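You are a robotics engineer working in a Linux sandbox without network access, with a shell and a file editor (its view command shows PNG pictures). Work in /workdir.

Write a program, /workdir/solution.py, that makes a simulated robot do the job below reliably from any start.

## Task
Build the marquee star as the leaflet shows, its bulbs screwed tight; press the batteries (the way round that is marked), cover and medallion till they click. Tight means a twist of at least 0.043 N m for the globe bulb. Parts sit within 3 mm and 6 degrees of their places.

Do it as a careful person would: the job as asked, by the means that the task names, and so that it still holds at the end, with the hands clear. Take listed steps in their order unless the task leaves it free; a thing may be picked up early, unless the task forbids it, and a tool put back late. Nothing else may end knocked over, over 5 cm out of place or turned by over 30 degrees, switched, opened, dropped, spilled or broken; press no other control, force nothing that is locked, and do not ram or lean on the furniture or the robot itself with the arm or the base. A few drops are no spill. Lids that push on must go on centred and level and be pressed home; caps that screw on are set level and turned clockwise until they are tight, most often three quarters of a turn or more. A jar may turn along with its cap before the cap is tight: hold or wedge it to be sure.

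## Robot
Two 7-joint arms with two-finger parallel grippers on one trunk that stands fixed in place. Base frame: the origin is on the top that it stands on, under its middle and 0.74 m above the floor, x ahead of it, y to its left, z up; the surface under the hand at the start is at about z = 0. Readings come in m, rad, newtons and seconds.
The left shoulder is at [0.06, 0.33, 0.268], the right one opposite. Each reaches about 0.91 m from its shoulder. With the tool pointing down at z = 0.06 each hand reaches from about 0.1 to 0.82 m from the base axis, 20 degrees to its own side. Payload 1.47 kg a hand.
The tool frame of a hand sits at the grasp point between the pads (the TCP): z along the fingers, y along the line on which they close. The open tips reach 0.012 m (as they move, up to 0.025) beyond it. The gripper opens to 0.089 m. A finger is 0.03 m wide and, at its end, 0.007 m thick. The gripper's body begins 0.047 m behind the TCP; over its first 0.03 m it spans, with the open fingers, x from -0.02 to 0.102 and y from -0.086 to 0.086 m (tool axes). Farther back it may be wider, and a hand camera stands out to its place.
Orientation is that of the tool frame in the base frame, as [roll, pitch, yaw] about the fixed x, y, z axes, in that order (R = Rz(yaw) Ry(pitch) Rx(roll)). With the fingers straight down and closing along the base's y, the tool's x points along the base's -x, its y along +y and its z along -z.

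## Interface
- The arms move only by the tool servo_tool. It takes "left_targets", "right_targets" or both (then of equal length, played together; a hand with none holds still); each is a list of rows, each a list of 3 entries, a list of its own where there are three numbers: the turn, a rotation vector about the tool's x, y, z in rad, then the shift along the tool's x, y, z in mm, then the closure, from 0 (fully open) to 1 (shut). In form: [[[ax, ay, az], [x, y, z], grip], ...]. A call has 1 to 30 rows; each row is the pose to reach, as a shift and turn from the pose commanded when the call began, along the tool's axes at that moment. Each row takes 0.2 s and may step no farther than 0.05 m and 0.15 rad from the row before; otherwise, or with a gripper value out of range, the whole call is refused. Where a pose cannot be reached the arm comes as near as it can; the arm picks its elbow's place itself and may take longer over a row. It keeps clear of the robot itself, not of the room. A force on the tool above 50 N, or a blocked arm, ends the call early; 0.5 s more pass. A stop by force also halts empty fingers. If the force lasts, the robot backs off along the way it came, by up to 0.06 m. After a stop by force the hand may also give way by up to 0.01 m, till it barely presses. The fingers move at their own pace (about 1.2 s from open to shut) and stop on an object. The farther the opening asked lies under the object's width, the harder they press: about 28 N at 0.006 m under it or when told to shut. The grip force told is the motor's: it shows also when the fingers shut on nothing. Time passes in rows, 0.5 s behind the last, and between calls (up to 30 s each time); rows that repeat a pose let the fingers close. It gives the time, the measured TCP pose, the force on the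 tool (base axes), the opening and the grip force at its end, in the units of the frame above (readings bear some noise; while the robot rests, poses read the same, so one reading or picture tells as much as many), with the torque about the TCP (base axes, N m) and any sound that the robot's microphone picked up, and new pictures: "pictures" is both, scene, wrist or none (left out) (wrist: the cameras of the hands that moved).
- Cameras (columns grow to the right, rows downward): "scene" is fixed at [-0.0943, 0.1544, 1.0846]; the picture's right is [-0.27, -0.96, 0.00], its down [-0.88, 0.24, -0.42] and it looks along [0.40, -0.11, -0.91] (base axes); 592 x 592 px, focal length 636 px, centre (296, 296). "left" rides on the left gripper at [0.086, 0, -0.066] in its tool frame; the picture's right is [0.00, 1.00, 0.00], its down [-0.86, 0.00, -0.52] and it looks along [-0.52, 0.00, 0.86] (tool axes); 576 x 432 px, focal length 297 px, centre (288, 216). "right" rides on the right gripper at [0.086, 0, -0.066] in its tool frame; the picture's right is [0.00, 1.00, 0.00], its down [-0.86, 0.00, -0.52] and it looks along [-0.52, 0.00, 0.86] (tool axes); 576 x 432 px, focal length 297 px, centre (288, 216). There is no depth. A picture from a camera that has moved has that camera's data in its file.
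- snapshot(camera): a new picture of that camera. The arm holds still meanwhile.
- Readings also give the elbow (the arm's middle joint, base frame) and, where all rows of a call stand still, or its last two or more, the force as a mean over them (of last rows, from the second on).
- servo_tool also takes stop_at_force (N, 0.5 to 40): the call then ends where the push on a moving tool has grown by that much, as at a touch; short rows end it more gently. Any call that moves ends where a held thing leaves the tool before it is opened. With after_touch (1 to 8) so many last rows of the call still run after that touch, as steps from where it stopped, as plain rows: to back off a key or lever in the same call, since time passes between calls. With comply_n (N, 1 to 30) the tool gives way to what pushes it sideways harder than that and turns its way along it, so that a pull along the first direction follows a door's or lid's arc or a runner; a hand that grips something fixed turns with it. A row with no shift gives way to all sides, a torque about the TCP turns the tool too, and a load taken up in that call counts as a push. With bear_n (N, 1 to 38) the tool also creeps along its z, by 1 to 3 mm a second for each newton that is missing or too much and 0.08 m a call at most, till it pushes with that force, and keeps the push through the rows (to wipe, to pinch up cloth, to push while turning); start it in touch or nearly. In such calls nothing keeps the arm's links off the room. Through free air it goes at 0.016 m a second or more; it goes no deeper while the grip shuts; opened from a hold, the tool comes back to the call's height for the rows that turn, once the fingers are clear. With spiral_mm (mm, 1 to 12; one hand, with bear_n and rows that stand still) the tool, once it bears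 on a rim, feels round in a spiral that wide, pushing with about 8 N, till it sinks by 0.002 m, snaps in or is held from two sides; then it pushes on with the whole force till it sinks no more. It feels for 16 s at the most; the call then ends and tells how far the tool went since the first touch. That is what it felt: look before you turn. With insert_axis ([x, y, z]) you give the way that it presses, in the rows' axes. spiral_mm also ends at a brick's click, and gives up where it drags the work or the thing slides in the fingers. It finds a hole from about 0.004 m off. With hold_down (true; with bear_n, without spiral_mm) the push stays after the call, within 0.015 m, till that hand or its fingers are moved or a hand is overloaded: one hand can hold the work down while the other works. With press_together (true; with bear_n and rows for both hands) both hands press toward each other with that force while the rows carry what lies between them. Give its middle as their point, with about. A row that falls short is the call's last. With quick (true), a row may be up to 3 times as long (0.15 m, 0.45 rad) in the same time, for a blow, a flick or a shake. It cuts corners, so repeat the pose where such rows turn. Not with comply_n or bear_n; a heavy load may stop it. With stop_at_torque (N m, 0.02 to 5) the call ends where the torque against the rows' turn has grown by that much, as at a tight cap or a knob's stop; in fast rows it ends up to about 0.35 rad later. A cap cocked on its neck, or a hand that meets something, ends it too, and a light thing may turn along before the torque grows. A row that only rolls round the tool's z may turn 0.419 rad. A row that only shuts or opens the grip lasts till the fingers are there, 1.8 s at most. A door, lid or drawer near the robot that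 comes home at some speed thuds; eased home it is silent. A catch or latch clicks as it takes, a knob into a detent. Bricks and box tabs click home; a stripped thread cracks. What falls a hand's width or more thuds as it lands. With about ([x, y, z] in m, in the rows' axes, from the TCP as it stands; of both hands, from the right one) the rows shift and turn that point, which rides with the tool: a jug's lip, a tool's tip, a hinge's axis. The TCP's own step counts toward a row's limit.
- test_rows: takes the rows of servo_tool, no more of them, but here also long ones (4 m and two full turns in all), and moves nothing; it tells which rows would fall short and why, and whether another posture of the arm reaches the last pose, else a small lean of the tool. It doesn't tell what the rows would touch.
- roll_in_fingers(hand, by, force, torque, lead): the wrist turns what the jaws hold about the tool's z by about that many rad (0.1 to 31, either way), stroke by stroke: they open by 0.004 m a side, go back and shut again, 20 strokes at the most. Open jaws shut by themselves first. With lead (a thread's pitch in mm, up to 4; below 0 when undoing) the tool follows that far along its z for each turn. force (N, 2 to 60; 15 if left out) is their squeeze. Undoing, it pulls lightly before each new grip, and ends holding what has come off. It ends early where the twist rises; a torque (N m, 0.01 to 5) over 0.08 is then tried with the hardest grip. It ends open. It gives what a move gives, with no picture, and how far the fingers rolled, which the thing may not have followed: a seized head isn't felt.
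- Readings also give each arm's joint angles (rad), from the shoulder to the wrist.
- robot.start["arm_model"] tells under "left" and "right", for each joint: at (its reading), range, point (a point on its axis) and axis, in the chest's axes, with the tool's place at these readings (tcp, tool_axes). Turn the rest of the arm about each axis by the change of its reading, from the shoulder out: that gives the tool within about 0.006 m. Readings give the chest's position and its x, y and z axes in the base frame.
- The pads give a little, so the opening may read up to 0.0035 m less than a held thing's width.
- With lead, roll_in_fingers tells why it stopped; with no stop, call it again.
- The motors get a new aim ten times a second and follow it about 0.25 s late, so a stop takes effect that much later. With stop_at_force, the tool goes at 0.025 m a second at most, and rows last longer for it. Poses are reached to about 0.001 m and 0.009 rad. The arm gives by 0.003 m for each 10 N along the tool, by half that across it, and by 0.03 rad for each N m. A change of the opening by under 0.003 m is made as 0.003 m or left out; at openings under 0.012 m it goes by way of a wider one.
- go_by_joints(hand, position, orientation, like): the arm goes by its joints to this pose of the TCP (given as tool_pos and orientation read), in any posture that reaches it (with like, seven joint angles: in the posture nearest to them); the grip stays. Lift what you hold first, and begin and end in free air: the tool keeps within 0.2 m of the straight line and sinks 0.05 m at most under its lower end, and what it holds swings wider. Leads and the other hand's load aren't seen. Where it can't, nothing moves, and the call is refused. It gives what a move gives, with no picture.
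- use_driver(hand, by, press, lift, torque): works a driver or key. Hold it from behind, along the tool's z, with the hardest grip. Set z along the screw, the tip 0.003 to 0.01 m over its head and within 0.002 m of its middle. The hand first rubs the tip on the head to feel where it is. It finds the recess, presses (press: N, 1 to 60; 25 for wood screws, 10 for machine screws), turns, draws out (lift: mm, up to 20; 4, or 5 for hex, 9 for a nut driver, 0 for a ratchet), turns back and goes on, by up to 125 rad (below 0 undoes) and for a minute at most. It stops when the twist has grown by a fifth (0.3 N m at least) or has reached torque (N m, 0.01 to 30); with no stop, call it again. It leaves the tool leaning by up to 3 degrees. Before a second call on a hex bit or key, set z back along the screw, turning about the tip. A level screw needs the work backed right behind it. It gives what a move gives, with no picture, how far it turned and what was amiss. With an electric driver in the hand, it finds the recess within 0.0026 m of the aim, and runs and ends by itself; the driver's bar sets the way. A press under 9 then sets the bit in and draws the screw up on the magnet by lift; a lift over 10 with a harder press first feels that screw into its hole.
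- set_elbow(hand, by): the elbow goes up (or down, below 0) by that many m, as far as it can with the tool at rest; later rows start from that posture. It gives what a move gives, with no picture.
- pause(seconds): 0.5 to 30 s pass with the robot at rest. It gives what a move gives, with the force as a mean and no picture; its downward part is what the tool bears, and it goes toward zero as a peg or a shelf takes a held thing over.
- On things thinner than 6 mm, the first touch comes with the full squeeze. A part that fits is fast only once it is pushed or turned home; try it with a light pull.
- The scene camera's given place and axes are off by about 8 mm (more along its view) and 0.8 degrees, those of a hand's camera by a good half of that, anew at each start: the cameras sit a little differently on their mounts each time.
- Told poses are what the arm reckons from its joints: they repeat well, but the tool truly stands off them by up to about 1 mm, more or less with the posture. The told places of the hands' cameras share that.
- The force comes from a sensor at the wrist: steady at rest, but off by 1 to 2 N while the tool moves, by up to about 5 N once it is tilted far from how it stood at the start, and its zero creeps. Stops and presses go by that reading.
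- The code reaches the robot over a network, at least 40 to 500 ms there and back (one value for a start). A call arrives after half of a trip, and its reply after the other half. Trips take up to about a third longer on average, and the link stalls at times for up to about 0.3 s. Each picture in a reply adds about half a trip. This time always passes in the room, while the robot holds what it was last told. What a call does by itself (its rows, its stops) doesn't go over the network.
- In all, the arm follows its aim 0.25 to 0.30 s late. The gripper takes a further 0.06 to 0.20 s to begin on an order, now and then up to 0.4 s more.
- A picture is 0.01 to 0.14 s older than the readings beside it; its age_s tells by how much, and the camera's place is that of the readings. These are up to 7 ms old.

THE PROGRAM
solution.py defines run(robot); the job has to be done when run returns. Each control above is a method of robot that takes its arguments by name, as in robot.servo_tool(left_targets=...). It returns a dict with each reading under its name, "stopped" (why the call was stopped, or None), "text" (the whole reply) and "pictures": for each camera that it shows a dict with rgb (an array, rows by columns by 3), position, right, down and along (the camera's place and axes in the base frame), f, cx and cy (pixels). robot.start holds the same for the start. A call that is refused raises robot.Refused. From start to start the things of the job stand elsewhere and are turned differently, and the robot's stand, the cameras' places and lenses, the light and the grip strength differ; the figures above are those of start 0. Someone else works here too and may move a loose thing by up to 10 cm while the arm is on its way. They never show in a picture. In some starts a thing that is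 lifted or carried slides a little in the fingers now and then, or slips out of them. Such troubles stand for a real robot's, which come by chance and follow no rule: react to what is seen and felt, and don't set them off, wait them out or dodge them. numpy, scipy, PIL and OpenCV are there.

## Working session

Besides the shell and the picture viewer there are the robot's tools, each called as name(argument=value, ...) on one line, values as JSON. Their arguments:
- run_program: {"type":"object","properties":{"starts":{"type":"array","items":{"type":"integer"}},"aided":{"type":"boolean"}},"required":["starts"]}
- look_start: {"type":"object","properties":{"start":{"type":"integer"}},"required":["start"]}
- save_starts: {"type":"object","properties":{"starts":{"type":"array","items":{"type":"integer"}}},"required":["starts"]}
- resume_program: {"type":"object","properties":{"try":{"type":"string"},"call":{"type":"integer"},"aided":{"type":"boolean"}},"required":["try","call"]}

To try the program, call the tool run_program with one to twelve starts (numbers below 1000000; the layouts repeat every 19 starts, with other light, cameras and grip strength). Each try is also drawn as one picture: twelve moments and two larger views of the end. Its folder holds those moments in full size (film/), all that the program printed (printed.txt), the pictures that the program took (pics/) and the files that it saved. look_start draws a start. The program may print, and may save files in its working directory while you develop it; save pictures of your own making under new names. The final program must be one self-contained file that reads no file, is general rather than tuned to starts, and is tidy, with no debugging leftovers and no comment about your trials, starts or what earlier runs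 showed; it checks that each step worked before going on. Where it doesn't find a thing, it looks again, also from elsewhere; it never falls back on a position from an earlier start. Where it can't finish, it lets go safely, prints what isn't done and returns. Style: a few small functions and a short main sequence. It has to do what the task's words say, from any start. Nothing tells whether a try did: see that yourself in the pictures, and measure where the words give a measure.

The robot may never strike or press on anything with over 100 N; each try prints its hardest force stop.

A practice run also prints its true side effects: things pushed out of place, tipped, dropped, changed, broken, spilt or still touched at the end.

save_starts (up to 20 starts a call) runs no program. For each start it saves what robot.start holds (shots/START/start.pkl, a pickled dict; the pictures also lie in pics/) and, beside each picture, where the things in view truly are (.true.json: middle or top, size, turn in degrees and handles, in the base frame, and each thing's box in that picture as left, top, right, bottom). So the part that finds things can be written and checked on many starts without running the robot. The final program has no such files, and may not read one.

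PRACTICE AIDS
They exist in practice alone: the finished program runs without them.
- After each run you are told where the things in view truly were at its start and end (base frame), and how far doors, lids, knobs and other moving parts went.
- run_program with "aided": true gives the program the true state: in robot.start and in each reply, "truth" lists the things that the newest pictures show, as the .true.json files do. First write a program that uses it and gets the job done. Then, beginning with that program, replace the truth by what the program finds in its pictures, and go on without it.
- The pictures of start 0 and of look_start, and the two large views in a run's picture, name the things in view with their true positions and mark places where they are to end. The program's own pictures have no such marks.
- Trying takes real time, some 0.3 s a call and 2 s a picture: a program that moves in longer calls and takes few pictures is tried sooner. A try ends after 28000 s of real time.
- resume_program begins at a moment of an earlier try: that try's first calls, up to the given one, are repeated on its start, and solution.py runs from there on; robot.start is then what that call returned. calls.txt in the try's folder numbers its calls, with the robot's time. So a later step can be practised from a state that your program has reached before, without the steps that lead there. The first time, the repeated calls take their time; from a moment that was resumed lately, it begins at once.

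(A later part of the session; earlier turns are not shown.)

```bash
cd /workdir && cat src/c_parts.py src/g_handling.py
```

```text
# ---------------------------------------------------------------- the parts

@dataclass(eq=False)
class Kind:
    name: str
    solid: np.ndarray        # spheres that fill it
    probes: list             # (colour, whether it should show, points) groups that tell it; the first is its middle
    step: float              # how finely to search for it
    turns: np.ndarray        # the headings to try in a search
    edges: object = None     # gives (points, directions, colour that is stronger inside) groups for an eye point
    twins: np.ndarray = field(default_factory=lambda: np.eye(4)[None])  # turns that leave its outline as it is
    marks: tuple = ()        # probes that tell the twins apart
    badge: tuple = ()        # a colour and its points, by which the mounted part marks the shell
    height: float = 0.0      # of its origin over what it rests on
    width: float = 0.0       # where it is gripped
    tips: float = 0.0        # how high the fingertips end there, in its own frame
    leeway: tuple = ()       # by how much a grip may be shifted along the tool's x and z and turned about them


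RED, BLUE, YELLOW = np.array([(1, 0, 0), (0, 0, 1), (0, 0.65, -1)])
FIFTHS = turn(z=around(5))
SOCKETS = ring(0.072, 0, 5)
HOLES = np.array([(-.0665, .03, 0), (0, .03, 0), (.0665, .03, 0), (-.0333, -.03, 0), (.0333, -.03, 0)])
STANDS = frame(HOLES + (0, 0, 0.046), (0, np.pi, 0))
GLOBE = 0.02


def copies(points, places):
    return (points + places[:, None]).reshape(-1, 3)


def circle(radius, z, places=np.zeros((1, 3)), count=24):
    """Edge points of level circles; a negative radius makes holes."""
    return copies(ring(abs(radius), z, count), places), np.tile(np.cross((0, 0, radius), ring(1, 0, count)), (len(places), 1))


def silhouette(points, eye, step=0.003):
    """The outline of the convex hull of the points as it is seen from the eye."""
    sight = unit(points.mean(0) - eye)
    across = unit(np.cross(sight, (0.3, 0.5, 0.1)))
    rays = (points - eye) / ((points - eye) @ sight)[:, None]
    return sides(points[ConvexHull(rays @ np.c_[across, np.cross(across, sight)]).vertices], step)


def shell_edges(eye):
    return [(*sides(star(0.1345, 0.0677, 0.042), 0.006), RED)]


def face_edges(eye):
    return [(*sides(star(0.125, 0.063, 0.0025), 0.006), BLUE), (*circle(-0.011, 0.0025, SOCKETS, 12), BLUE)]


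def holder_edges(eye):
    return [(*sides(rectangle(0.095, 0.055, 0.019), 0.008), RED), (*circle(-0.0065, 0.019, HOLES, 12), RED)]


def cover_edges(eye):
    foot, along = sides(rectangle(0.029, 0.029, 0), 0.002)
    shown = (abs(foot[:, 1]) > 0.0285) & (eye[1] * np.sign(foot[:, 1]) > 0.06)
    return [(*sides(rectangle(0.0286, 0.0286, 0.016), 0.002), None), (foot[shown], along[shown], None)]


def medallion_edges(eye):
    points, along = circle(1, 0, count=40)
    facing = points @ unit(eye)
    return [(points[shown] * radius + (0, 0, z), along[shown], inside) for radius, z, shown, inside
            in ((0.0207, 0, facing > 0.2, None), (0.0207, 0.0192, facing < 2, None), (0.0107, 0.0235, facing < 0.15, RED))]


def battery_edges(eye):
    bands = [apply(turn(y=np.pi / 2), ring(0.007, x)) for x in (-0.025, 0.0238, 0.0095)]
    groups = [(*silhouette(np.vstack(bands[:2]), eye), None)]
    for band in bands:
        outward = band * (0, 1, 1)
        shown = (unit(outward) * unit(eye - band)).sum(1) > 0.25
        groups.append((band[shown], np.cross((1, 0, 0), outward[shown]), None))
    return groups


def globe_edges(eye):
    sight, sine = unit(eye), GLOBE / norm(eye)
    across = unit(np.cross(sight, (0.3, 0.5, 0.1)))
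    limb = GLOBE * ring(np.sqrt(1 - sine ** 2), sine, 96) @ np.array([across, np.cross(sight, across), sight])
    limb = limb[limb[:, 2] < 0.016]
    return [(limb, np.cross(sight, limb), None)]


def bulb_edges(eye):
    stem, along = silhouette(np.vstack([ring(0.0054, 0.024), ring(0.0054, 0.0368), ring(0.003, 0.04)]), eye, 0.001)
    shown = beside_globe(stem, eye) & (stem[:, 2] > 0.0255)
    return [*globe_edges(eye), (stem[shown], along[shown], YELLOW)]


def beside_globe(points, eye):
    """Whether points, given from the globe's middle, are not behind it."""
    return (norm(np.cross(unit(points - eye), eye), axis=-1) > GLOBE + 0.001) | (points @ eye > 0)


def leaflet_plane(across, up):
    points = grid(0, across, up)
    return points + vectors(x=0.55 * points[:, 2])


LEAFLET = Kind(
    "leaflet",
    spheres(np.vstack([leaflet_plane(np.linspace(-.205, .205, 29), np.linspace(.005, .26, 20)),
                       grid(np.linspace(0.01, 0.19, 13), (-0.205, 0.205), 0),
                       grid(0.19, (-0.205, 0.205), np.linspace(0, 0.05, 5))]), 0.008),
    [("table", False, ring(0.02, 0.02, 4)),
     ("white", True, leaflet_plane(np.linspace(-0.2, 0.2, 9), 0.007)),
     ("white", True, leaflet_plane((-0.203, 0.203), np.linspace(0.02, 0.25, 5))),
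     ("table", False, leaflet_plane(np.linspace(-0.18, 0.18, 4), (0.05, 0.15, 0.24))),
     ("table", True, grid(-0.012, np.linspace(-0.2, 0.2, 9), 0)),
     ("table", True, leaflet_plane((-0.225, 0.225), (0.0, 0.015)))],
    0.02, around(36))
SHELL = Kind(
    "shell",
    spheres(np.vstack([*(sides(star(0.133, 0.0665, z), 0.005)[0] for z in (0.041, 0.027, 0.013)),
                       star(0.1335, 0.066, 0.041), copies(ring(0.0085, 0.035, 10), SOCKETS),
                       copies(ring(0.0135, 0.027, 14), SOCKETS),
                       grid(np.linspace(-0.025, 0.025, 11), (-0.0277, 0.0277), 0.0203)]), 0.001),
    [("table", False, ring(0.05, 0.03, 10)),
     ("gold", True, sides(star(0.1305, 0.066, 0.042), 0.03)[0]),
     ("table", False, ring(0.12, 0.042, 5)),
     ("table", True, sides(star(0.155, 0.08, 0.042), 0.03)[0])],
    0.012, around(50)[:10], shell_edges, FIFTHS,
    marks=(("red", True, grid((-0.015, 0.015), (-0.0145, -0.012, -0.0095), 0.007)),))
FACE = Kind(
    "face",
    spheres(np.vstack([*(sides(star(0.125 * part, 0.063 * part, 0.002), 0.007)[0] for part in np.linspace(0.3, 1, 8)),
                       star(0.125, 0.063, 0.002), ring(0.013, 0.019, 12)])),
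    [("white", True, ring(0.035, 0.003, 8)),
     ("white", True, sides(star(0.112, 0.056, 0.003), 0.04)[0]),
     ("white", False, sides(star(0.14, 0.071, 0.003), 0.04)[0]),
     ("white", False, copies(ring(0.005, 0.002, 3), SOCKETS))],
    0.01, around(50)[:10], face_edges, FIFTHS, width=0.026, tips=0.005, leeway=(0.005, 0.003, 0, 0.26))
HOLDER = Kind(
    "holder", spheres(sheet(0.095, 0.055, 0.019)),
    [("wood", True, ring(0.018, 0.019, 6)),
     ("wood", True, sides(rectangle(0.089, 0.049, 0.019), 0.03)[0]),
     ("wood", False, sides(rectangle(0.106, 0.066, 0.012), 0.03)[0])],
    0.008, around(48)[:24], holder_edges, turn(z=around(2)),
    marks=(("wood", False, copies(ring(0.003, 0.019, 3), HOLES)),))
REST = Kind(
    "battery rest", spheres(sheet(0.035, 0.04, 0.004)),
    [("table", False, ring(0.02, 0.004, 6)),
     ("wood", True, grid((-.028, -.014, 0, .014, .028), (-.036, -.005, .005, .036), .004)),
     ("table", True, sides(rectangle(0.042, 0.047, 0.002), 0.02)[0])],
    0.007, around(24)[:12])
BATTERY = Kind(
    "battery", spheres(vectors(x=np.linspace(-0.018, 0.018, 7)), 0.007),
    [("blue", True, ring(0.003, 0.003, 4)),
     ("blue", True, grid(np.linspace(-0.021, 0.005, 5), (-0.0045, 0, 0.0045), 0.002)),
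     ("red", True, grid((0.012, 0.021), (-0.0045, 0.0045), 0.002)),
     ("blue", False, sides(rectangle(0.031, 0.011, 0), 0.01)[0])],
    0.003, around(36), battery_edges, badge=("red", grid((0.012, 0.021), (-0.0045, 0.0045), -0.002)),
    height=0.007, width=0.0138, tips=-0.0045, leeway=(0.003, 0.002, 0.22, 0))
COVER = Kind(
    "cover", spheres(np.vstack([sheet(0.029, 0.029, 0.016), sides(rectangle(0.029, 0.029, 0), 0.006)[0]])),
    [("dark", True, ring(0.015, 0.016, 6)),
     ("dark", True, sides(rectangle(0.025, 0.025, 0.016), 0.01)[0]),
     ("dark", True, rectangle(0.026, 0.026, 0.016)),
     ("dark", False, sides(rectangle(0.037, 0.037, 0.01), 0.012)[0])],
    0.005, around(32)[:8], cover_edges, width=0.0577, tips=0.005, leeway=(0.012, 0.003, 0, 0))
MEDALLION = Kind(
    "medallion", spheres(np.vstack([*(ring(0.021, z) for z in (0, 0.01, 0.02)), ring(0.011, 0.024, 12)])),
    [("blue", True, ring(0.017, 0.02, 12)),
     ("warm", True, ring(0.0075, 0.0235, 8)),
     ("blue", False, ring(0.031, 0.012, 12))],
    0.004, around(1), medallion_edges, width=0.0413, tips=0.009, leeway=(0.006, 0.004, 0, 0.26))
BULB = Kind(
    "bulb", spheres(vectors(z=(0, 0.021, 0.028, 0.035)), (GLOBE, 0.008, 0.006, 0.006)),
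    [("cream", True, ring(0.008, 0, 6)),
     ("cream", True, ring(0.016, 0, 12)),
     ("cream", False, ring(0.027, 0, 16))],
    0.005, around(1), bulb_edges, height=GLOBE, width=0.0393, tips=-0.01, leeway=(0.007, 0.004, 0.3, 0.4))
GLOBE_ALONE = replace(BULB, edges=globe_edges)

# Where the parts lie in the shell before they are pressed or screwed home, in the order of the leaflet.
SEATS = {BATTERY: shift(x=(-0.015, 0.015), z=0.018) @ turn(z=-np.pi / 2),
         COVER: shift(z=(0.0102,)) @ turn(z=np.pi / 2),
         FACE: shift(z=(0.028,)),
         BULB: frame(SOCKETS + (0, 0, 0.0655), (0, np.pi, 0)),
         MEDALLION: shift(z=(0.041,))}


class Thing:
    """A thing in the room, with the parts that have been mounted on it."""

    def __init__(self, kind, pose):
        self.kind, self.pose = kind, pose
        self.shape, self.marks, self.parts = kind.solid, list(kind.marks), []

    def solid(self):
        return spheres(apply(self.pose, self.shape[:, :3]), self.shape[:, 3])

    def has_left(self, pose):
        return abs(self.solid() - Thing(self.kind, pose).solid()).max() > 0.005

    def mount(self, kind, seat):
        self.parts.append((kind, seat))
        self.shape = np.vstack([self.shape, Thing(kind, seat).solid()])
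        self.marks = [(kind.badge[0], True, apply(seat, kind.badge[1])) for seat in self.seats(kind) if kind.badge]

    def seats(self, kind):
        return [seat for mounted, seat in self.parts if mounted is kind]


# ---------------------------------------------------------------- picking and placing

HOVER = 0.07
LYING = turn(y=1.97)    # a bulb at rest on its globe and its tip


def standing(thing):
    return slant(thing.pose) < 0.45


def grips(thing):
    """Tool poses that grip the thing."""
    kind, stem = thing.kind, thing.pose[:3, 2]
    if kind is BULB:
        depth = shift(z=-kind.tips - fingertip(kind.width))
        if standing(thing):
            return combine(aimed(frame(spot(thing.pose)) @ DOWN, stem), turn(z=around(12)), depth)
        yaws = np.array([0, .26, -.26, .52, -.52, .8, -.8, 1.57, -1.57, 2.35, -2.35, 2.75, -2.75, np.pi])
        tilts = np.array([-.25, 0, .25, .5, .65, .8, .95, 1.1])
        return combine(frame(spot(thing.pose)), turn(z=np.arctan2(-stem[1], -stem[0]) + yaws),
                       shift(z=0.006 * abs(np.sin(tilts))) @ turn(y=tilts), DOWN, depth)
    tilts = np.array([0, .25, -.25, .5, -.5, .7, -.7])
    lean = (shift(z=(0.015 - 0.013 * abs(tilts)) * abs(np.sin(tilts))) @ turn(y=tilts) @ DOWN
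            @ shift(x=0.013 * tilts, z=-fingertip(kind.width)))
    yaws = heading(thing.pose) + around({BATTERY: 2, COVER: 4}.get(kind, 12))
    along = (0, 0.007, -0.007, 0.014, -0.014) if kind is BATTERY else 0
    return combine(frame(spot(thing.pose) + (0, 0, kind.tips)), turn(z=yaws), shift(x=along), lean)


def cramped_grips(thing):
    """Many more grips, a little off centre, shallower or askew, for a thing that has little room round it."""
    poses, middle = np.resize(grips(thing), (1500, 4, 4)), shift(z=fingertip(thing.kind.width) + min(0, thing.kind.tips))
    along, deeper, roll, yaw = (np.random.default_rng(0).uniform(-1, 1, (1500, 4)) * thing.kind.leeway).T
    return poses @ middle @ turn(x=roll, z=yaw) @ shift(x=along, z=deeper) @ inv(middle)


def approach(grip, height=HOVER):
    """The tool pose that much higher than the grip, on the way in to it: midway between straight down and straight ahead."""
    back = height / (1 + np.cos(slant(grip)))
    return shift(z=back) @ grip @ shift(z=-back)


def seat_costs(world, arm, thing, tools):
    return rate(world, arm, tools, thing.kind.width + 0.008, [thing], shift(z=HOVER) @ tools) + 0.6 * slant(tools) ** 2


def best_grip(world, thing, seats, poses, opening):
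    """The arm, the one of the grips and the opening that best take the thing to one of the seats; None if none does."""
    if thing.kind is BULB:
        poses = poses[hand_clearance(poses, BULB.width + 0.004, spheres(thing.solid()[2:]), np.zeros((0, 4))) > 0.001]
    if thing.kind is BULB and slant(seats[0]) < 0.45:      # to find a hole, the camera has to see the stem
        poses = poses[unit(spot(poses @ CAMERA) - spot(thing.pose)) @ thing.pose[:3, 2] > -0.75]
    if thing.kind is COVER and spot(seats)[0, 2] > 0.005:  # in the shell there is room for fingers only at its skirts
        poses = poses[abs(poses[:, :3, 1] @ thing.pose[:3, 1]) > 0.5]
    tools = (seats @ inv(thing.pose))[None] @ poses[:, None]
    least, options = slant(tools).min(1, initial=np.pi), []
    for arm in world.arms:
        costs = rate(world, arm, poses, opening, [thing], approach(poses)) + 0.5 * ~arm.is_at(approach(poses))
        costs += 20 * norm((spot(poses) - spot(thing.pose))[:, :2], axis=1)
        options += [(costs[i] + 0.7 * least[i] + 1.2 * least[i] ** 2, costs[i], arm, i) for i in np.flatnonzero(np.isfinite(costs))]
    found = []
    for bound, cost, arm, index in sorted(options, key=lambda option: option[0])[:150]:
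        if len(found) == 8 or any(total < bound + 0.2 for total, _ in found):
            break
        cost += seat_costs(world, arm, thing, tools[index]).min()
        if np.isfinite(cost):
            found.append((cost, (arm, poses[index], opening)))
    return min(found, key=lambda entry: entry[0])[1] if found else None


def choose(world, thing, seats):
    return (best_grip(world, thing, seats, grips(thing), thing.kind.width + 0.014)
            or best_grip(world, thing, seats, cramped_grips(thing), thing.kind.width + 0.009))


def close_on(world, arm, thing, grip):
    """Goes straight in to the grip and shuts the fingers if the thing is still there; else comes back out."""
    opening, expected = arm.opening, thing.pose
    arm.reach(approach(grip, 0.045))
    blocked = arm.move(grip, pace=0.005, stop_at_force=4)
    if recognise(world, thing, world.look(arm)) and not thing.has_left(expected) and not blocked:
        arm.set_opening(0)
        if abs(arm.width - thing.kind.width) < 0.003:
            hold = inv(arm.pose) @ thing.pose
            arm.load, arm.clicked, world.other(arm).clicked = thing, False, False
            arm.gripped = arm.hold = shift(y=-hold[1, 3]) @ hold
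            return True
        arm.set_opening(opening)
    arm.reach(approach(grip))
    return False


def grasp(world, thing, seats):
    """Grips the thing so that it can go on to one of the seats; returns the arm, or None if there is no such grip."""
    seen = False
    for _ in range(12):
        choice = choose(world, thing, seats)
        if choice is None:
            return None
        arm, grip, opening, expected = *choice, thing.pose
        ready = seen and arm.is_at(approach(grip))
        arm.set_opening(opening)
        if travel(world, arm, approach(grip), grip):
            if ready and close_on(world, arm, thing, grip):
                return arm
            locate(world, arm, thing)
            seen = True
            if ready and not thing.has_left(expected):
                arm.barred.append(grip)
    raise Setback(f"can't get a grip on the {thing.kind.name}")


def lift(arm):
    """Lifts the load clear: straight out of a hole, else back the way that the hand came."""
    start = arm.aim
    arm.reach(shift(z=0.012) @ start, pace=0.004, stop_at_force=8)
    arm.reach(approach(start))


def line_up(world, arm, base, seats):
    """Brings the load just over the best of the seats, which are given in the base's frame; returns that seat.

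    The load may hide the base there; then the hand looks at the base from aside once.
    """
    located = False
    for _ in range(6):
        tools = base.pose @ seats @ inv(arm.hold)
        costs = seat_costs(world, arm, arm.load, tools) + 0.5 * ~arm.is_at(shift(z=HOVER) @ tools)
        seat = seats[travel_to_best(world, arm, tools, costs, HOVER)]
        if not recognise(world, base, world.look(arm)) and not located:
            locate(world, arm, base)
        located, tool = True, base.pose @ seat @ inv(arm.hold)
        if arm.is_at(shift(z=HOVER) @ tool):
            arm.reach(shift(z=HOVER) @ tool)
            arm.reach(shift(z=0.02) @ tool, pace=0.005, stop_at_force=4)
            recognise(world, base, world.look(arm))
            if apart(tool, base.pose @ seat @ inv(arm.hold), 0.06) < 0.006:
                return seat
            arm.reach(shift(z=HOVER) @ tool)
    raise Setback(f"can't line the {arm.load.kind.name} up")


def lower(arm, pose):
    """Lowers the load onto the pose until it touches; returns how high over it that was."""
    tool = pose @ inv(arm.hold) @ inv(arm.pose) @ arm.aim
    if not arm.move(shift(z=0.015) @ tool, pace=0.005, stop_at_force=3):
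        arm.move(shift(z=-0.007) @ tool, pace=0.0015, stop_at_force=3)
    arm.check_load()
    arm.load.pose = arm.pose @ arm.hold
    return spot(arm.load.pose)[2] - spot(pose)[2]


def set_in(world, arm, base, seats, slack):
    """Sets the load into one of the seats; a touch more than the slack over it, or none, means that it has missed.

    After a miss it tries a little to each side, and then looks again.
    """
    for _ in range(4):
        seat = line_up(world, arm, base, seats)
        for offset in (np.zeros(3), *ring(0.0016, 0, 5)[[0, 2, 4, 1, 3]]):
            height = lower(arm, frame(offset) @ base.pose @ seat)
            if -0.0055 < height < slack:
                return seat
            arm.rise(max(0.006, 0.018 - height))
        arm.rise(HOVER - 0.018)
    raise Setback(f"the {arm.load.kind.name} does not go into its place")


def release(arm):
    thing, arm.load = arm.load, None
    if thing.kind is not BULB:
        thing.pose = level(thing.pose, spot(thing.pose)[2])
    arm.set_opening(thing.kind.width + 0.008)
    arm.rise(0.06)


def free_spots(world, thing, rests):
    """Poses on clear parts of the table, near its middle, in which the thing touches it when it is turned so."""
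    points, solid = world.on_table(0.03, (0.33, 0), 0.6, 0.07), thing.kind.solid
    others = np.vstack([world.covered, *(other.solid()[:, :3] for other in world.things if other is not thing)])
    room = KDTree(others[:, :2]).query(points[:, :2])[0] - norm(solid[:, :3], axis=1).max()
    best = np.argsort(0.06 * norm(points - (0.33, 0, 0), axis=1) - np.minimum(room, 0.04))[:6]
    heights = np.maximum(0, (solid[:, 3] - apply(rests, solid[:, :3])[..., 2]).max(-1))
    return combine(frame(points[best]), turn(z=around(8)), shift(z=heights) @ rests)


def set_down(world, arm, spots):
    tools = spots @ inv(arm.hold)
    lower(arm, spots[travel_to_best(world, arm, tools, seat_costs(world, arm, arm.load, tools), HOVER)])
    release(arm)


def shift_one(world, things):
    """Moves one of the things to a better spot; a bulb, if that can be done, with its stem lowered."""
    plans = [(thing, LYING) for thing in things if thing.kind is BULB]
    for thing, rest in plans + [(thing, frame(rotvec=rotvec(thing.pose))) for thing in things if not standing(thing)]:
        spots = free_spots(world, thing, rest)
        arm = grasp(world, thing, spots)
        if arm:
            lift(arm)
            return set_down(world, arm, spots)
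    world.forget_barred()
    raise Setback(f"no hand can take the {things[0].kind.name}")


def fetch(world, things, seats):
    """Picks up one of the things for one of the seats; where no arm can do both, by way of a better spot."""
    if not things:
        raise Setback("a part is missing")
    for attempt in range(5):
        for thing in things:
            arm = grasp(world, thing, seats)
            if arm:
                lift(arm)
                return arm
        if attempt:
            shift_one(world, things)
        else:
            for thing in things:
                inspect(world, thing)
    raise Setback(f"no hand can take the {things[0].kind.name} to its place")
```

```bash
cd /workdir && cat src/h_job.py
```

```text
# ---------------------------------------------------------------- the job

ATTEMPTS = 8
GIVE = 0.00015    # how far the tool gives sideways, for each newton
TIGHT = 0.085     # N m; twice the twist that is asked for


def open_seats(shell, kind, turns):
    """The shell's empty seats for a kind of part, each at as many turns as the part may have there."""
    filled = np.array([(9, 9, 9), *map(spot, shell.seats(kind))])
    return combine(SEATS[kind][cdist(spot(SEATS[kind]), filled).min(1) > 0.02], turn(z=around(turns)))


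def put_in(world, kind, turns, slack):
    """Lays a loose part into the shell and lets go of it; returns the arm, the part and its seat."""
    seats = open_seats(world.shell, kind, turns)
    arm = fetch(world, world.all(kind), world.shell.pose @ seats)
    part, seat = arm.load, set_in(world, arm, world.shell, seats, slack)
    release(arm)
    return arm, part, seat


def mount(world, part, seat):
    world.things = [thing for thing in world.things if thing is not part]
    world.shell.mount(part.kind, seat)
    world.forget_barred()


def press_home(world, arm, part, seat, top):
    """Presses with shut fingers on the part's top, ever harder, until it clicks."""
    yaw = heading(arm.aim @ DOWN) - heading(world.shell.pose)
    pokes = frame(spot(seat) + (0, 0, top + fingertip(0))) @ turn(z=(yaw, yaw + np.pi)) @ DOWN
    tools = world.shell.pose @ pokes
    costs = {hand: rate(world, hand, tools, 0, [part], shift(z=0.06) @ tools) + 0.5 * apart(hand.aim, tools, 0.3).clip(0, 1)
             for hand in world.arms}
    arm = min(costs, key=lambda hand: costs[hand].min())
    arm.set_opening(0)
    poke = pokes[travel_to_best(world, arm, tools, costs[arm], 0.06)]
    recognise(world, world.shell, world.look(arm))
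    arm.reach(shift(z=0.012) @ world.shell.pose @ poke)
    arm.move(shift(z=-0.008) @ world.shell.pose @ poke, pace=0.0015, stop_at_force=3)
    for force in (10, 16, 22, 28, 34):
        if not world.clicked():
            eased = shift(*GIVE * arm.force[:2]) @ arm.aim
            arm.play(np.tile(eased, (10, 1, 1)), bear_n=force)
    if world.clicked():
        mount(world, part, seat)
    arm.rise(HOVER)
    if not world.clicked():
        raise Setback(f"the {part.kind.name} did not click")


def fit_battery(world):
    press_home(world, *put_in(world, BATTERY, 1, 0.009), top=0.007)


def fit_cover(world):
    for cover in world.all(COVER):
        inspect(world, cover)
    press_home(world, *put_in(world, COVER, 2, 0.003), top=0.016)


def fit_face(world):
    mount(world, *put_in(world, FACE, 5, 0.003)[1:])


def fit_medallion(world):
    press_home(world, *put_in(world, MEDALLION, 20, 0.0035), top=0.024)


def stand_bulb(world, arm=None):
    """Stands the bulb in the arm's hand, or else a lying one, in the holder, where it can be taken from straight above."""
    if not world.all(HOLDER):
        raise Setback("can't find the holder")
    holder = world.all(HOLDER)[0]
    taken = world.taken(BULB, arm and arm.load)
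    stands = combine(STANDS[cdist(spot(holder.pose @ STANDS), taken).min(1) > 0.044], turn(z=around(12)))
    arm = arm or fetch(world, world.all(BULB), holder.pose @ stands)
    set_in(world, arm, holder, stands, 0.003)
    release(arm)


def free_roll(world, arm, sense):
    """How far the tool can roll on in that sense, up to 2.8 rad."""
    rolls = np.arange(1, 29) * 0.1
    gaps = hand_clearance(arm.aim @ turn(z=sense * rolls), BULB.width + 0.012, world.obstacles(arm), world.bounds)
    blocked = (gaps < min(0.005, 0.8 * gaps[0])) | (abs(arm.joints[6] + arm.chain.roll_sense * sense * rolls) > 2.9)
    return rolls[blocked].min(initial=2.9) - 0.1


def turn_back(world, arm, socket):
    """Takes a new, upright grip on the bulb, as far round as there is room."""
    upright = shift(*spot(socket)[:2], spot(arm.pose)[2]) @ turn(z=heading(arm.pose @ DOWN)) @ DOWN
    arm.set_opening(BULB.width + 0.012)
    arm.aim = arm.pose
    arm.reach(upright)
    arm.play(arm.aim @ turn(z=-free_roll(world, arm, -1) * np.arange(1, 9) / 8))
    arm.set_opening(0)
    if abs(arm.width - BULB.width) > 0.003:
        raise Setback("the bulb is not in its socket")


def screw_tight(world, arm, socket, brisk):
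    """Turns the bulb clockwise, briskly by that angle and then bit by bit, until it has sunk in and the twist is high."""
    twists, twist = [arm.twist], 0.0
    for _ in range(200):
        if free_roll(world, arm, 1) < 0.4 or "out of reach" in arm.reply["text"]:
            turn_back(world, arm, socket)
        start, guard = arm.pose, {"stop_at_torque": 0.1} if brisk > 0.3 else {}
        step = 0.04 if twist > 0.3 * TIGHT and not guard else 0.14
        angles = np.arange(step, max(step + 0.01, min(free_roll(world, arm, 1), brisk) * bool(guard)), step)
        stopped = arm.play(socket @ turn(z=angles) @ inv(socket) @ arm.aim, bear_n=3, **guard)
        brisk = 0 if stopped else brisk - heading(inv(start) @ arm.pose)
        twist = arm.twist - np.median(twists)
        twists.append(arm.twist)
        if twist > TIGHT:
            if spot(arm.pose @ arm.hold)[2] > spot(socket)[2]:
                break
            return
    raise Setback("the bulb does not screw in tight")


def fit_bulb(world):
    shell, seats = world.shell, open_seats(world.shell, BULB, 12)
    begun = [bulb for bulb in world.all(BULB) if norm(spot(shell.pose @ seats) - spot(bulb.pose), axis=1).min() < 0.014]
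    arm = grasp(world, begun[0], begun[0].pose[None]) if begun else None
    if not begun:
        if not any(map(standing, world.all(BULB))):
            stand_bulb(world)
        arm = fetch(world, list(filter(standing, world.all(BULB))), shell.pose @ seats)
        set_in(world, arm, shell, shift(z=0.0035) @ seats, 0.003)
    elif arm is None:
        raise Setback("no hand can take the bulb in the socket")
    bulb, arm.load = arm.load, None
    seat = seats[norm(spot(shell.pose @ seats) - spot(bulb.pose), axis=1).argmin()]
    world.things.remove(bulb)
    screw_tight(world, arm, frame(spot(shell.pose @ seat)) @ DOWN, 0 if begun else 17)
    mount(world, bulb, shift(z=-0.0035) @ seat)
    arm.set_opening(BULB.width + 0.012)
    arm.rise(HOVER)


def put_away(world, arm):
    """Puts the load down: a bulb in the holder, else on a free spot, or at the worst on what is below."""
    kind = arm.load.kind
    with suppress(Setback):
        if kind is BULB:
            stand_bulb(world, arm)
    with suppress(Setback):
        if arm.holds():
            set_down(world, arm, free_spots(world, arm.load, turn(y=(1.97, 2.4)) if kind is BULB else np.eye(4)))
    for _ in range(10):
        if arm.holds() and arm.move(shift(z=-0.05) @ arm.aim, pace=0.003, stop_at_force=3):
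            release(arm)


def clear_hands(world):
    """Raises the hands and puts down what they still hold."""
    for arm in world.arms:
        if not arm.holds():
            arm.load = None
            arm.set_opening(arm.opening or arm.width + 0.012)
        if spot(arm.pose)[2] < 0.16:
            arm.move(shift(z=0.17 - spot(arm.pose)[2]) @ arm.aim, pace=0.005, stop_at_force=10)
        if arm.load:
            put_away(world, arm)


STEPS = {BATTERY: fit_battery, COVER: fit_cover, FACE: fit_face, BULB: fit_bulb, MEDALLION: fit_medallion}


def still_to_do(world):
    return [kind for kind in SEATS for _ in SEATS[kind][len(world.shell.seats(kind)) if world.shell else 0:]]


def run(robot):
    world, stations, failures = World(robot), SURVEY, []
    for arm in world.arms:
        arm.move(shift(z=max(0, 0.36 - spot(arm.pose)[2])) @ arm.pose)
    while still_to_do(world) and failures.count(len(still_to_do(world))) < ATTEMPTS:
        try:
            clear_hands(world)
            survey(world, stations)
            for kind in still_to_do(world):
                STEPS[kind](world)
        except (Setback, robot.Refused) as trouble:
            print("Setback:", trouble)
            stations = SURVEY + SECOND_LOOK
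            failures.append(len(still_to_do(world)))
    with suppress(Setback, robot.Refused):
        clear_hands(world)
    print("Not done:", ", ".join(kind.name for kind in still_to_do(world)) or "nothing")
```

```bash
cd /workdir && cat src/d_vision.py src/e_plan.py
```

```text
# ---------------------------------------------------------------- seeing

def ramp(value, off, on):
    return np.clip((value - off) / (on - off), 0, 1)


def balanced(rgb):
    """The picture, scaled so that the green table top has one fixed colour."""
    image = rgb.astype(np.float32) + 4
    pixels = cv2.blur(image, (5, 5))[::4, ::4].reshape(-1, 3)
    green = (pixels[:, 1] > 1.12 * pixels[:, 0]) & (pixels[:, 1] > 1.05 * pixels[:, 2]) & (pixels[:, 1] > 33)
    table = np.median(pixels[green], 0) if green.mean() > 0.01 else np.float32((70, 91, 77))
    return image / table * np.float32((0.77, 1, 0.85))


def colours(image):
    """How light each pixel is, and how well it matches each named colour, from 0 to 1."""
    red, green, blue = cv2.split(cv2.GaussianBlur(image, (0, 0), 0.7))
    u, v, light = np.log(red / green), np.log(blue / green), np.maximum(red, green)
    pale = ramp(u, -0.13, -0.06) * ramp(u, 0.17, 0.12)
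    return {"light": light,
            "table": ramp(u, -0.1, -0.17) * ramp(v, 0.05, -0.03) * ramp(v, -0.5, -0.35),
            "white": pale * ramp(v, -0.18, -0.11) * ramp(v, 0.15, 0.08) * ramp(light, 1.0, 1.4),
            "cream": pale * ramp(v, -0.5, -0.38) * ramp(v, -0.07, -0.14) * ramp(light, 0.7, 1.0),
            "wood": ramp(u, 0.1, 0.16) * ramp(v, -0.62, -0.5) * ramp(v, -0.1, -0.18) * ramp(light, 0.95, 1.25),
            "gold": ramp(u, -0.1, 0.02) * ramp(v, -0.33, -0.5),
            "brass": ramp(v, -0.15, -1.3),
            "warm": ramp(u, -0.02, 0.06) * ramp(v, -0.1, -0.25),
            "dark": ramp(u, -0.15, -0.07) * ramp(v, -0.25, -0.12) * ramp(v, 0.2, 0.1) * ramp(light, 1.2, 0.95),
            "blue": ramp(v, 0.04, 0.13) * ramp(u, 0.4, 0.25) * ramp(light, 1.6, 1.25),
            "red": ramp(u, 0.35, 0.6) * ramp(v, -0.45, -0.25)}


class View:
    """A hand camera's picture, with the pixels that the robot itself or the leaflet covers."""

    def __init__(self, picture, arm):
        axes = np.array([picture["right"], picture["down"], picture["along"]]).T
        self.told = frame(picture["position"], Rotation.from_matrix(axes).as_rotvec())
        self.arm, self.tool = arm, arm.pose
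        self.focal, self.centre = picture["f"], np.array([picture["cx"], picture["cy"]]) - 0.5
        self.image = balanced(picture["rgb"])
        self.colours = colours(self.image)
        self.open = np.zeros(self.image.shape[:2], np.uint8)
        self.open[2:-2, 2:-2] = 1
        fingers = hand_boxes(arm.width)[:4] + arm.doubt * np.array([[-1], [1]])
        for box in corners(fingers):
            self.hide(apply(self.tool, box))

    @property
    def camera(self):
        return self.told @ self.arm.mount

    def pixels(self, local):
        """Where points that are given in the camera's frame lie in the picture."""
        return local[..., :2] / np.maximum(local[..., 2:], 0.005) * self.focal + self.centre

    def hide(self, points):
        outline = cv2.convexHull(self.pixels(apply(inv(self.camera), points)).clip(-9e3, 9e3).astype(np.int32))
        cv2.fillConvexPoly(self.open, outline, 0)

    def hide_spheres(self, balls):
        local = apply(inv(self.camera), balls[:, :3])
        for centre, pixel, radius in zip(local, self.pixels(local), balls[:, 3]):
            if centre[2] > radius + 0.01 and abs(pixel).max() < 2000:
                size = self.focal * radius / centre[2] * (norm(centre) / centre[2]) ** 0.5
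                cv2.circle(self.open, (round(pixel[0]), round(pixel[1])), round(size), 0, -1)

    def index(self, pixels):
        height, width = self.open.shape
        return np.clip(pixels[..., 1] + 0.5, 0, height - 1).astype(int), np.clip(pixels[..., 0] + 0.5, 0, width - 1).astype(int)

    def probe(self, colour, points):
        """The colour's strength at points of the room, and the weight of each: 0 where it can't be seen."""
        local = (points - spot(self.camera)) @ self.camera[:3, :3]
        index = self.index(self.pixels(local))
        return self.colours[colour][index], self.open[index] * (0.2 / np.maximum(local[..., 2], 0.1)) ** 2

    def edges(self, kind, pose, reach):
        """Finds a model's edges (posed in the camera's frame): model points, pixels found and edge normals."""
        found, steps = [], np.arange(-reach - 2, reach + 2.1, 0.5)
        for points, directions, inside in kind.edges(spot(inv(pose))):
            pixels = self.pixels(apply(pose, points))
            along = unit(self.pixels(apply(pose, points + 1e-4 * unit(directions))) - pixels)
            normals = np.c_[-along[:, 1], along[:, 0]]
            strips = (pixels[:, None, None] + normals[:, None, None] * steps[:, None]
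                      + along[:, None, None] * np.array([-1, 0, 1])[:, None, None])
            profiles = np.stack([ndimage.map_coordinates(channel, [strips[..., 1], strips[..., 0]], order=1).mean(1)
                                 for channel in cv2.split(self.image)], -1)
            slopes = -2 * ndimage.gaussian_filter1d(profiles, 1.2, axis=1, order=1)
            strength = norm(slopes, axis=2) / 1.7 if inside is None else slopes @ inside
            rows, peak = np.arange(len(points)), (strength * np.exp(-(steps / reach) ** 2 / 2))[:, 3:-3].argmax(1) + 3
            peak = peak + (strength[rows, peak + 1] > strength[rows, peak]) - (strength[rows, peak - 1] > strength[rows, peak])
            before, top, after = (strength[rows, peak + k] for k in (-1, 0, 1))
            offsets = steps[peak] + 0.25 * np.clip((before - after) / np.minimum(before - 2 * top + after, -1e-6), -1, 1)
            edge = pixels + normals * offsets[:, None]
            shown = (self.open[self.index(pixels)] & self.open[self.index(edge)]) > 0
            edge[(top < 0.035) | (top < before) | (top < after)] = np.nan
            found.append((points[shown], edge[shown], normals[shown]))
        return [np.vstack(part) for part in zip(*found)]


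HEIGHTS = np.linspace(-1, 1, 10000)
DIRECTIONS = vectors(*np.sqrt(1 - HEIGHTS ** 2) * [f(2.39996 * np.arange(10000)) for f in (np.cos, np.sin)], HEIGHTS)


def share(views, colour, points):
    """The colour's strength at the points over all views; 0.5 where no view shows them."""
    strength, weight = np.swapaxes([view.probe(colour, points) for view in views], 0, 1)
    return ((strength * weight).sum(0) + 0.005) / (weight.sum(0) + 0.01)


def likeness(views, probes, poses):
    """How well the pictures match the probes at each pose, from 0 to 1."""
    total = 1.0
    for colour, present, points in probes:
        strength = share(views, colour, apply(poses, points)).mean(-1)
        total = total * (0.05 + 0.95 * (strength if present else 1 - strength))
    return total ** (1 / len(probes))


def nudged(pose, axes, change):
    """The pose after shifts and turns (six numbers) along the given axes, about its own origin."""
    pivot = frame(spot(pose), rotvec(axes))
    return pivot @ frame(change[..., :3], change[..., 3:6]) @ inv(pivot) @ pose


def settle(views, probes, pose, spread, axes=np.eye(4)):
    """Climbs to the nearby pose that matches the probes best; returns it and its likeness."""
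    random, spread = np.random.default_rng(0), np.asarray(spread, float)
    middle, width = np.zeros(6), np.ones(6)
    for _ in range(6):
        trials = np.vstack([middle, middle + width * random.normal(size=(300, 6))]) * (spread > 0)
        scores = likeness(views, probes, nudged(pose, axes, trials * spread))
        best = trials[np.argsort(0.004 * (trials ** 2).sum(1) - scores)[:30]]
        middle, width = best.mean(0), best.std(0) + 0.03
    pose = nudged(pose, axes, middle * spread)
    return pose, likeness(views, probes, pose)


def search(views, kind, places, count=1, taken=()):
    """The best poses of a kind of thing over the places, apart from each other and the taken spots, with their likeness."""
    middle = likeness(views, kind.probes[:1], frame(places))
    poses = combine(frame(places[np.argsort(-middle)[:np.clip((middle > 0.55).sum(), 1, 2500)]]), turn(z=kind.turns))
    scores = np.concatenate([likeness(views, kind.probes, part) for part in np.array_split(poses, len(poses) // 4000 + 1)])
    spread = (kind.step, kind.step, 0, 0, 0, np.diff(kind.turns).max(initial=0) / 2)
    found = []
    while len(found) < count + 2 and scores.max() > 0.3:
        start = poses[scores.argmax()]
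        pose, score = settle(views, kind.probes, start, spread)
        if all(norm(spot(pose) - other) > 0.025 for other in (*taken, *(spot(other) for other, _ in found))):
            found.append((pose, score))
        scores[cdist(spot(poses), [spot(start), spot(pose)]).min(1) < 0.02] = 0
    return sorted(found, key=lambda entry: -entry[1])


def fit_edges(views, kind, posed, spread, reaches):
    """Finds the unknowns for which the model, posed(unknowns) in each camera's frame, lies on the edges.

    Returns them and the share of the edge points in sight that agree.
    """
    spread = np.asarray(spread, float)
    unknowns = np.zeros(len(spread))
    for reach in reaches:
        found = [view.edges(kind, pose, reach) for view, pose in zip(views, posed(unknowns * spread))]

        def misses(values):
            return np.nan_to_num(np.concatenate([((view.pixels(apply(pose, points)) - pixels) * normals).sum(1)
                                                 for view, pose, (points, pixels, normals)
                                                 in zip(views, posed(values * spread), found)]), nan=99)

        miss = misses(unknowns)
        slopes = np.array([misses(unknowns + 0.01 * step) - miss for step in np.eye(len(spread))]).T / 0.01
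        step = np.zeros(len(spread))
        for _ in range(5):
            weighted = slopes.T / (1 + ((miss + slopes @ step) / (0.25 * reach)) ** 2) ** 2 / 0.7 ** 2
            step = -np.linalg.solve(weighted @ slopes + np.eye(len(spread)), weighted @ miss + unknowns)
        unknowns = unknowns + step
    return unknowns * spread, (abs(misses(unknowns)) < 1).sum() / max(len(miss), 25)


def refine(views, kind, pose, spread, axes=np.eye(4), reaches=(7, 5, 3, 2, 2)):
    change, support = fit_edges(views, kind, lambda change: [inv(view.camera) @ nudged(pose, axes, change) for view in views],
                                spread, reaches)
    return nudged(pose, axes, change), support


def pointing(position, direction):
    """A bulb's pose: z along its stem, y level."""
    return frame(position) @ turn(z=np.arctan2(direction[1], direction[0])) @ turn(y=np.arccos(np.clip(direction[2], -1, 1)))


def open_ends(views, pose):
    """Positive if the cover's x runs through its open ends: only a skirt is much darker at its foot than the table."""
    evidence = 0.0
    for side, sign in zip(pose @ turn(z=around(4)), (1, -1, 1, -1)):
        lines = apply(side @ shift(z=(-0.004, 0.0035, 0.01)), grid(0.029, np.linspace(-0.02, 0.02, 21), 0))
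        for view in views:
            facing = unit(spot(view.camera) - lines[1, 10]) @ side[:3, 0]
            light, weight = view.probe("light", lines)
            dip = np.log(light[1] ** 2 / light[0] / light[2])
            evidence += sign * max(0, facing - 0.2) * ((dip + 0.45) * weight.min(0)).mean()
    return evidence


def find_stem(views, pose, directions, bias):
    """The bulb's pose with its stem along the direction in which the pictures best show a brass outline."""
    depths = np.r_[np.tile(np.linspace(0.026, 0.034, 6), 2), [0.035] * 7][:, None]
    angles = np.r_[[-1] * 6, [1] * 6, np.linspace(-0.75, 0.75, 7)][:, None] * np.pi / 2
    axis, total, weights = directions[:, None] * depths, 0.0, 0.01
    for view in views:
        eye = spot(view.camera) - spot(pose)
        sight = unit(eye - axis)
        side = unit(np.cross(directions[:, None], sight))
        outward = np.cos(angles) * np.cross(sight, side) + np.sin(angles) * side
        gap = max(0.001, 1.5 * norm(eye) / view.focal)
        inner, weight = view.probe("brass", spot(pose) + axis + (0.0054 - gap) * outward)
        outer, _ = view.probe("brass", spot(pose) + axis + (0.0054 + gap) * outward)
        shown = beside_globe(axis + 0.0054 * outward, eye)
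        total = total + ((np.minimum(inner - outer, 0.5) - 0.05) * weight * shown).mean(1)
        weights += weight.max()
    pose = aimed(pose, directions[np.argmax(total / weights + bias)])
    return refine(views, BULB, pose, (0.0005, 0.0005, 0.0005, 0.05, 0.05, 0), pose, (6, 4, 3, 2))[0]


# ---------------------------------------------------------------- keeping clear

def roomy(distances, obstacles):
    """Gaps to obstacles (centre, radius, margin); what lies within a margin counts only in part."""
    gaps = distances - obstacles[:, 3:4]
    return np.maximum(gaps - obstacles[:, 4:], 0.28 * gaps).min(initial=0.03)


def hand_clearance(poses, opening, obstacles, bounds):
    """The gap between the hand at each pose and the obstacles and bounds (planes)."""
    boxes = hand_boxes(opening)
    gaps = (bounds[:, 3] - apply(poses, corners(boxes).reshape(-1, 3)) @ bounds[:, :3].T).min((1, 2), initial=0.03)
    middles, halves = boxes.mean(1), (boxes[:, 1] - boxes[:, 0]) / 2
    for index, back in enumerate(inv(poses)):
        local = apply(back, obstacles[:, :3])
        local[:, 1] = abs(local[:, 1])
        near = (abs(local - (0.03, 0, -0.06)).max(1) - obstacles[:, 3] < 0.14)
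        outside = norm(np.maximum(abs(local[near, None] - middles) - halves, 0), axis=2)
        gaps[index] = min(gaps[index], roomy(outside, obstacles[near]))
    return gaps


def sphere_clearance(centres, radii, obstacles, bounds):
    """The gap between each set of spheres and the obstacles and bounds."""
    gaps = (bounds[:, 3] - centres @ bounds[:, :3].T - np.outer(radii, norm(bounds[:, :3], axis=1))).min((1, 2))
    tall = obstacles[obstacles[:, 2] + obstacles[:, 3] > (centres[..., 2] - radii).min(initial=1) - 0.05]
    return np.minimum(gaps, [roomy(cdist(tall[:, :3], group) - radii, tall) for group in centres])


def link_clearance(arm, joints, obstacles, bounds):
    return sphere_clearance(arm.chain.links(joints)[:, UPPER_ARM:], LINK_RADII[UPPER_ARM:], obstacles, bounds)


def crowding(gaps, least, ample):
    return np.where(gaps < least, np.inf, 2 * np.maximum(0, (ample - gaps) / (ample - least)) ** 2)


def posture_costs(arm, joints, obstacles, bounds):
    return arm.chain.strain(joints) + crowding(link_clearance(arm, joints, obstacles, bounds), 0.005, 0.025)


def postures(world, arm, poses):
    """The cost of the arm's best posture for each tool pose (infinite if there is none), and its joints."""
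    chain, obstacles = arm.chain, world.obstacles(arm, parked=True)
    costs, best = np.full(len(poses), np.inf), np.zeros((len(poses), 7))
    for swivel, flip in ((0, 0), (0.7, 0), (-0.7, 0), (1.4, 0), (-1.4, 0), (0.7, 2.5), (-0.7, -2.5)):
        todo = np.flatnonzero((costs > 0.4 + 0.3 * abs(flip)) & (norm(spot(poses @ shift(z=-0.247)) - chain.shoulder, axis=1) < 0.73))
        joints, reached = chain.solve(poses[todo], chain.seeds(poses[todo], swivel, flip))
        todo, joints = todo[reached], joints[reached]
        cost = posture_costs(arm, joints, obstacles, world.bounds)
        better = cost < costs[todo]
        costs[todo[better]], best[todo[better]] = cost[better], joints[better]
    return costs, best


def rate(world, arm, poses, opening, ignore=(), approach=None):
    """The cost of working at each tool pose, coming straight from the approach poses."""
    obstacles = world.obstacles(arm, ignore, parked=True)
    costs = np.where((slant(poses) > 1.2) | arm.shuns(poses), np.inf, 0.7 * slant(poses) + 0.6 * slant(poses) ** 2)
    free = np.flatnonzero(np.isfinite(costs))
    costs[free] += crowding(hand_clearance(poses[free], opening, obstacles, world.bounds), 0.001, 0.008)
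    free = np.flatnonzero(np.isfinite(costs))
    strain, joints = postures(world, arm, poses[free])
    costs[free] += strain
    if approach is not None:
        free, joints = free[np.isfinite(strain)], joints[np.isfinite(strain)]
        above, reached = arm.chain.solve(approach[free], joints)
        reached &= abs(above - joints).max(1, initial=0) < 1.0
        costs[free] += np.where(reached, posture_costs(arm, above, obstacles, world.bounds) / 2, np.inf)
        for poses_on_way in (approach[free], (approach[free] + poses[free]) / 2):
            costs[free] += crowding(hand_clearance(poses_on_way, opening, obstacles, world.bounds), 0.001, 0.008)
    return costs


def way_clearance(world, arm, joints):
    """The gap to the surroundings at each of a series of postures, with what the hand holds."""
    tools, obstacles = arm.chain.forward(joints)[0], world.obstacles(arm)
    bounds = np.vstack([world.bounds, (0, 0, -1, -0.035)])
    gaps = np.minimum(link_clearance(arm, joints, obstacles, world.bounds), hand_clearance(tools, arm.width, obstacles, bounds))
    if arm.load:
        solid = arm.load.kind.solid[::1 + len(arm.load.kind.solid) // 120]
        gaps = np.minimum(gaps, sphere_clearance(apply(tools @ arm.hold, solid[:, :3]), solid[:, 3], obstacles, bounds))
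    return gaps


def is_clear(world, arm, route, least):
    """Whether the moves by the joints through these postures keep the least gap, or gain it soon after setting off."""
    way = np.vstack([arm.joints, *(np.linspace(a, b, int(abs(b - a).max() / 0.07) + 3) for a, b in zip(route, route[1:]))])
    for part in (way[::6], way):
        gaps = way_clearance(world, arm, part)
        if (gaps < np.minimum(least, gaps[0] - 0.002 + 0.02 * abs(part - arm.joints).max(1))).any():
            return False
    return True


def plain_routes(arm, ends):
    """Ways through joint space between two postures: the direct one, then ever higher ones."""
    yield ends
    tools = arm.chain.forward(ends)[0]
    for height in (0.04, 0.08, 0.14, 0.22, 0.32):
        raised, _ = arm.chain.solve(shift(z=np.maximum(0, spot(tools)[:, 2].min() + height - spot(tools)[:, 2])) @ tools, ends)
        raised[:, 6] = ends[:, 6]
        yield [ends[0], *raised, ends[1]]
        yield [ends[0], raised[0], [raised[:, 0].mean(), *IN_FRONT[1:6], ends[:, 6].mean()], raised[1], ends[1]]


def detours(world, arm, ends, least):
    """Clear ways through random postures that lie between each end and the open space in front."""
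    random, stops = np.random.default_rng(0), ([ends[0]], [ends[1]])
    for side in (0, 1) * 80:
        stop = ends[side] + (IN_FRONT - ends[side]) * random.uniform(-0.2, 1.2, 7).clip(0, 1) + random.normal(0, 0.15, 7)
        stop = stop.clip(*(arm.chain.limits + (0.1, -0.1)).T)
        if is_clear(world, arm, [ends[side], stop], least):
            stops[side].append(stop)
            for other in stops[1 - side][:1] + stops[1 - side][1:][-3:]:
                if is_clear(world, arm, [stop, other], least):
                    yield np.array([ends[0], *[stop, other][::1 - 2 * side], ends[1]])


def clear_routes(world, arm, goal):
    """Ways to the goal posture: first those with ample room, then narrow ones."""
    ends = np.array([arm.joints, goal])
    for least in np.minimum((0.018, 0.005), max(0, way_clearance(world, arm, ends).min() - 0.002)):
        yield from (np.array(route) for route in plain_routes(arm, ends) if is_clear(world, arm, np.array(route), least))
        yield from detours(world, arm, ends, least)


def legs(arm, start, end):
    """Splits a joint move until the tool stays near the straight line in each piece."""
    path = spot(arm.chain.forward(np.linspace(start, end, 9))[0])
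    line = np.linspace(path[0], path[-1], 9)
    if norm(path - line, axis=1).max() < 0.12 and path[:, 2].min() > line[:, 2].min() - 0.03:
        return [end] if abs(end - start).max() > 0.004 else []
    return legs(arm, start, (start + end) / 2) + legs(arm, (start + end) / 2, end)


def go_to_posture(world, arm, goal):
    """Follows a clear route, or ever higher ones where the robot refuses; returns whether the arm got there."""
    for refusals in range(6):
        found = list(islice(clear_routes(world, arm, goal), 2 * refusals + 1))
        if not found:
            return False
        way = [joints for start, end in zip(found[-1], found[-1][1:]) for joints in legs(arm, start, end)]
        if all(arm.swing(joints) or refusals > 2 and arm.trace(joints) for joints in way):
            return True
    return False


def park(world, arm):
    goal = np.append(PARKED[:6], np.clip(arm.joints[6], -2.5, 2.5))
    if abs(arm.joints - goal)[:6].max() > 0.1 and not go_to_posture(world, arm, goal):
        raise Setback(f"can't get the {arm.name} arm out of the way")


def travel(world, arm, pose, working):
    """Takes the tool to the pose, in a posture that gets straight on to the working pose; returns whether it could."""
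    costs, joints = postures(world, arm, working[None])
    joints, reached = arm.chain.solve(pose[None], joints)
    if np.isfinite(costs[0]) and reached[0] and not arm.shuns(working):
        park(world, world.other(arm))
        if go_to_posture(world, arm, joints[0]) and arm.can_follow(between(arm.aim, working, 6)):
            return True
        arm.barred.append(working)
    return False


def travel_to_best(world, arm, poses, costs, height=0.0):
    """Takes the tool that high over the cheapest pose that it can get to; returns that pose's number."""
    for index in np.argsort(costs)[:np.isfinite(costs).sum()][:20]:
        if travel(world, arm, shift(z=height) @ poses[index], poses[index]):
            return index
    raise Setback(f"the {arm.name} arm can't get there")


def viewpoint(camera, yaw, lean):
    """The tool pose that puts its camera there, looking down and leaning toward the yaw."""
    return frame(camera) @ turn(z=yaw) @ turn(y=-lean) @ DOWN @ inv(CAMERA)


def vantage(world, arm, target, height, yaw):
    """Takes the hand to where it looks at the target from that high, as near to the yaw and upright as it can."""
    yaws, tilts = np.array([0, 0.5, -0.5, 1, -1, 2, -2, 3]), np.array([0, 0.3, -0.3, 0.6])
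    poses = combine(frame(target), turn(z=yaw + yaws), turn(y=tilts), DOWN, shift(z=-height))
    costs = rate(world, arm, poses, FULL_OPENING + 0.02) + np.repeat(abs(yaws), len(tilts))
    travel_to_best(world, arm, poses, costs)
```

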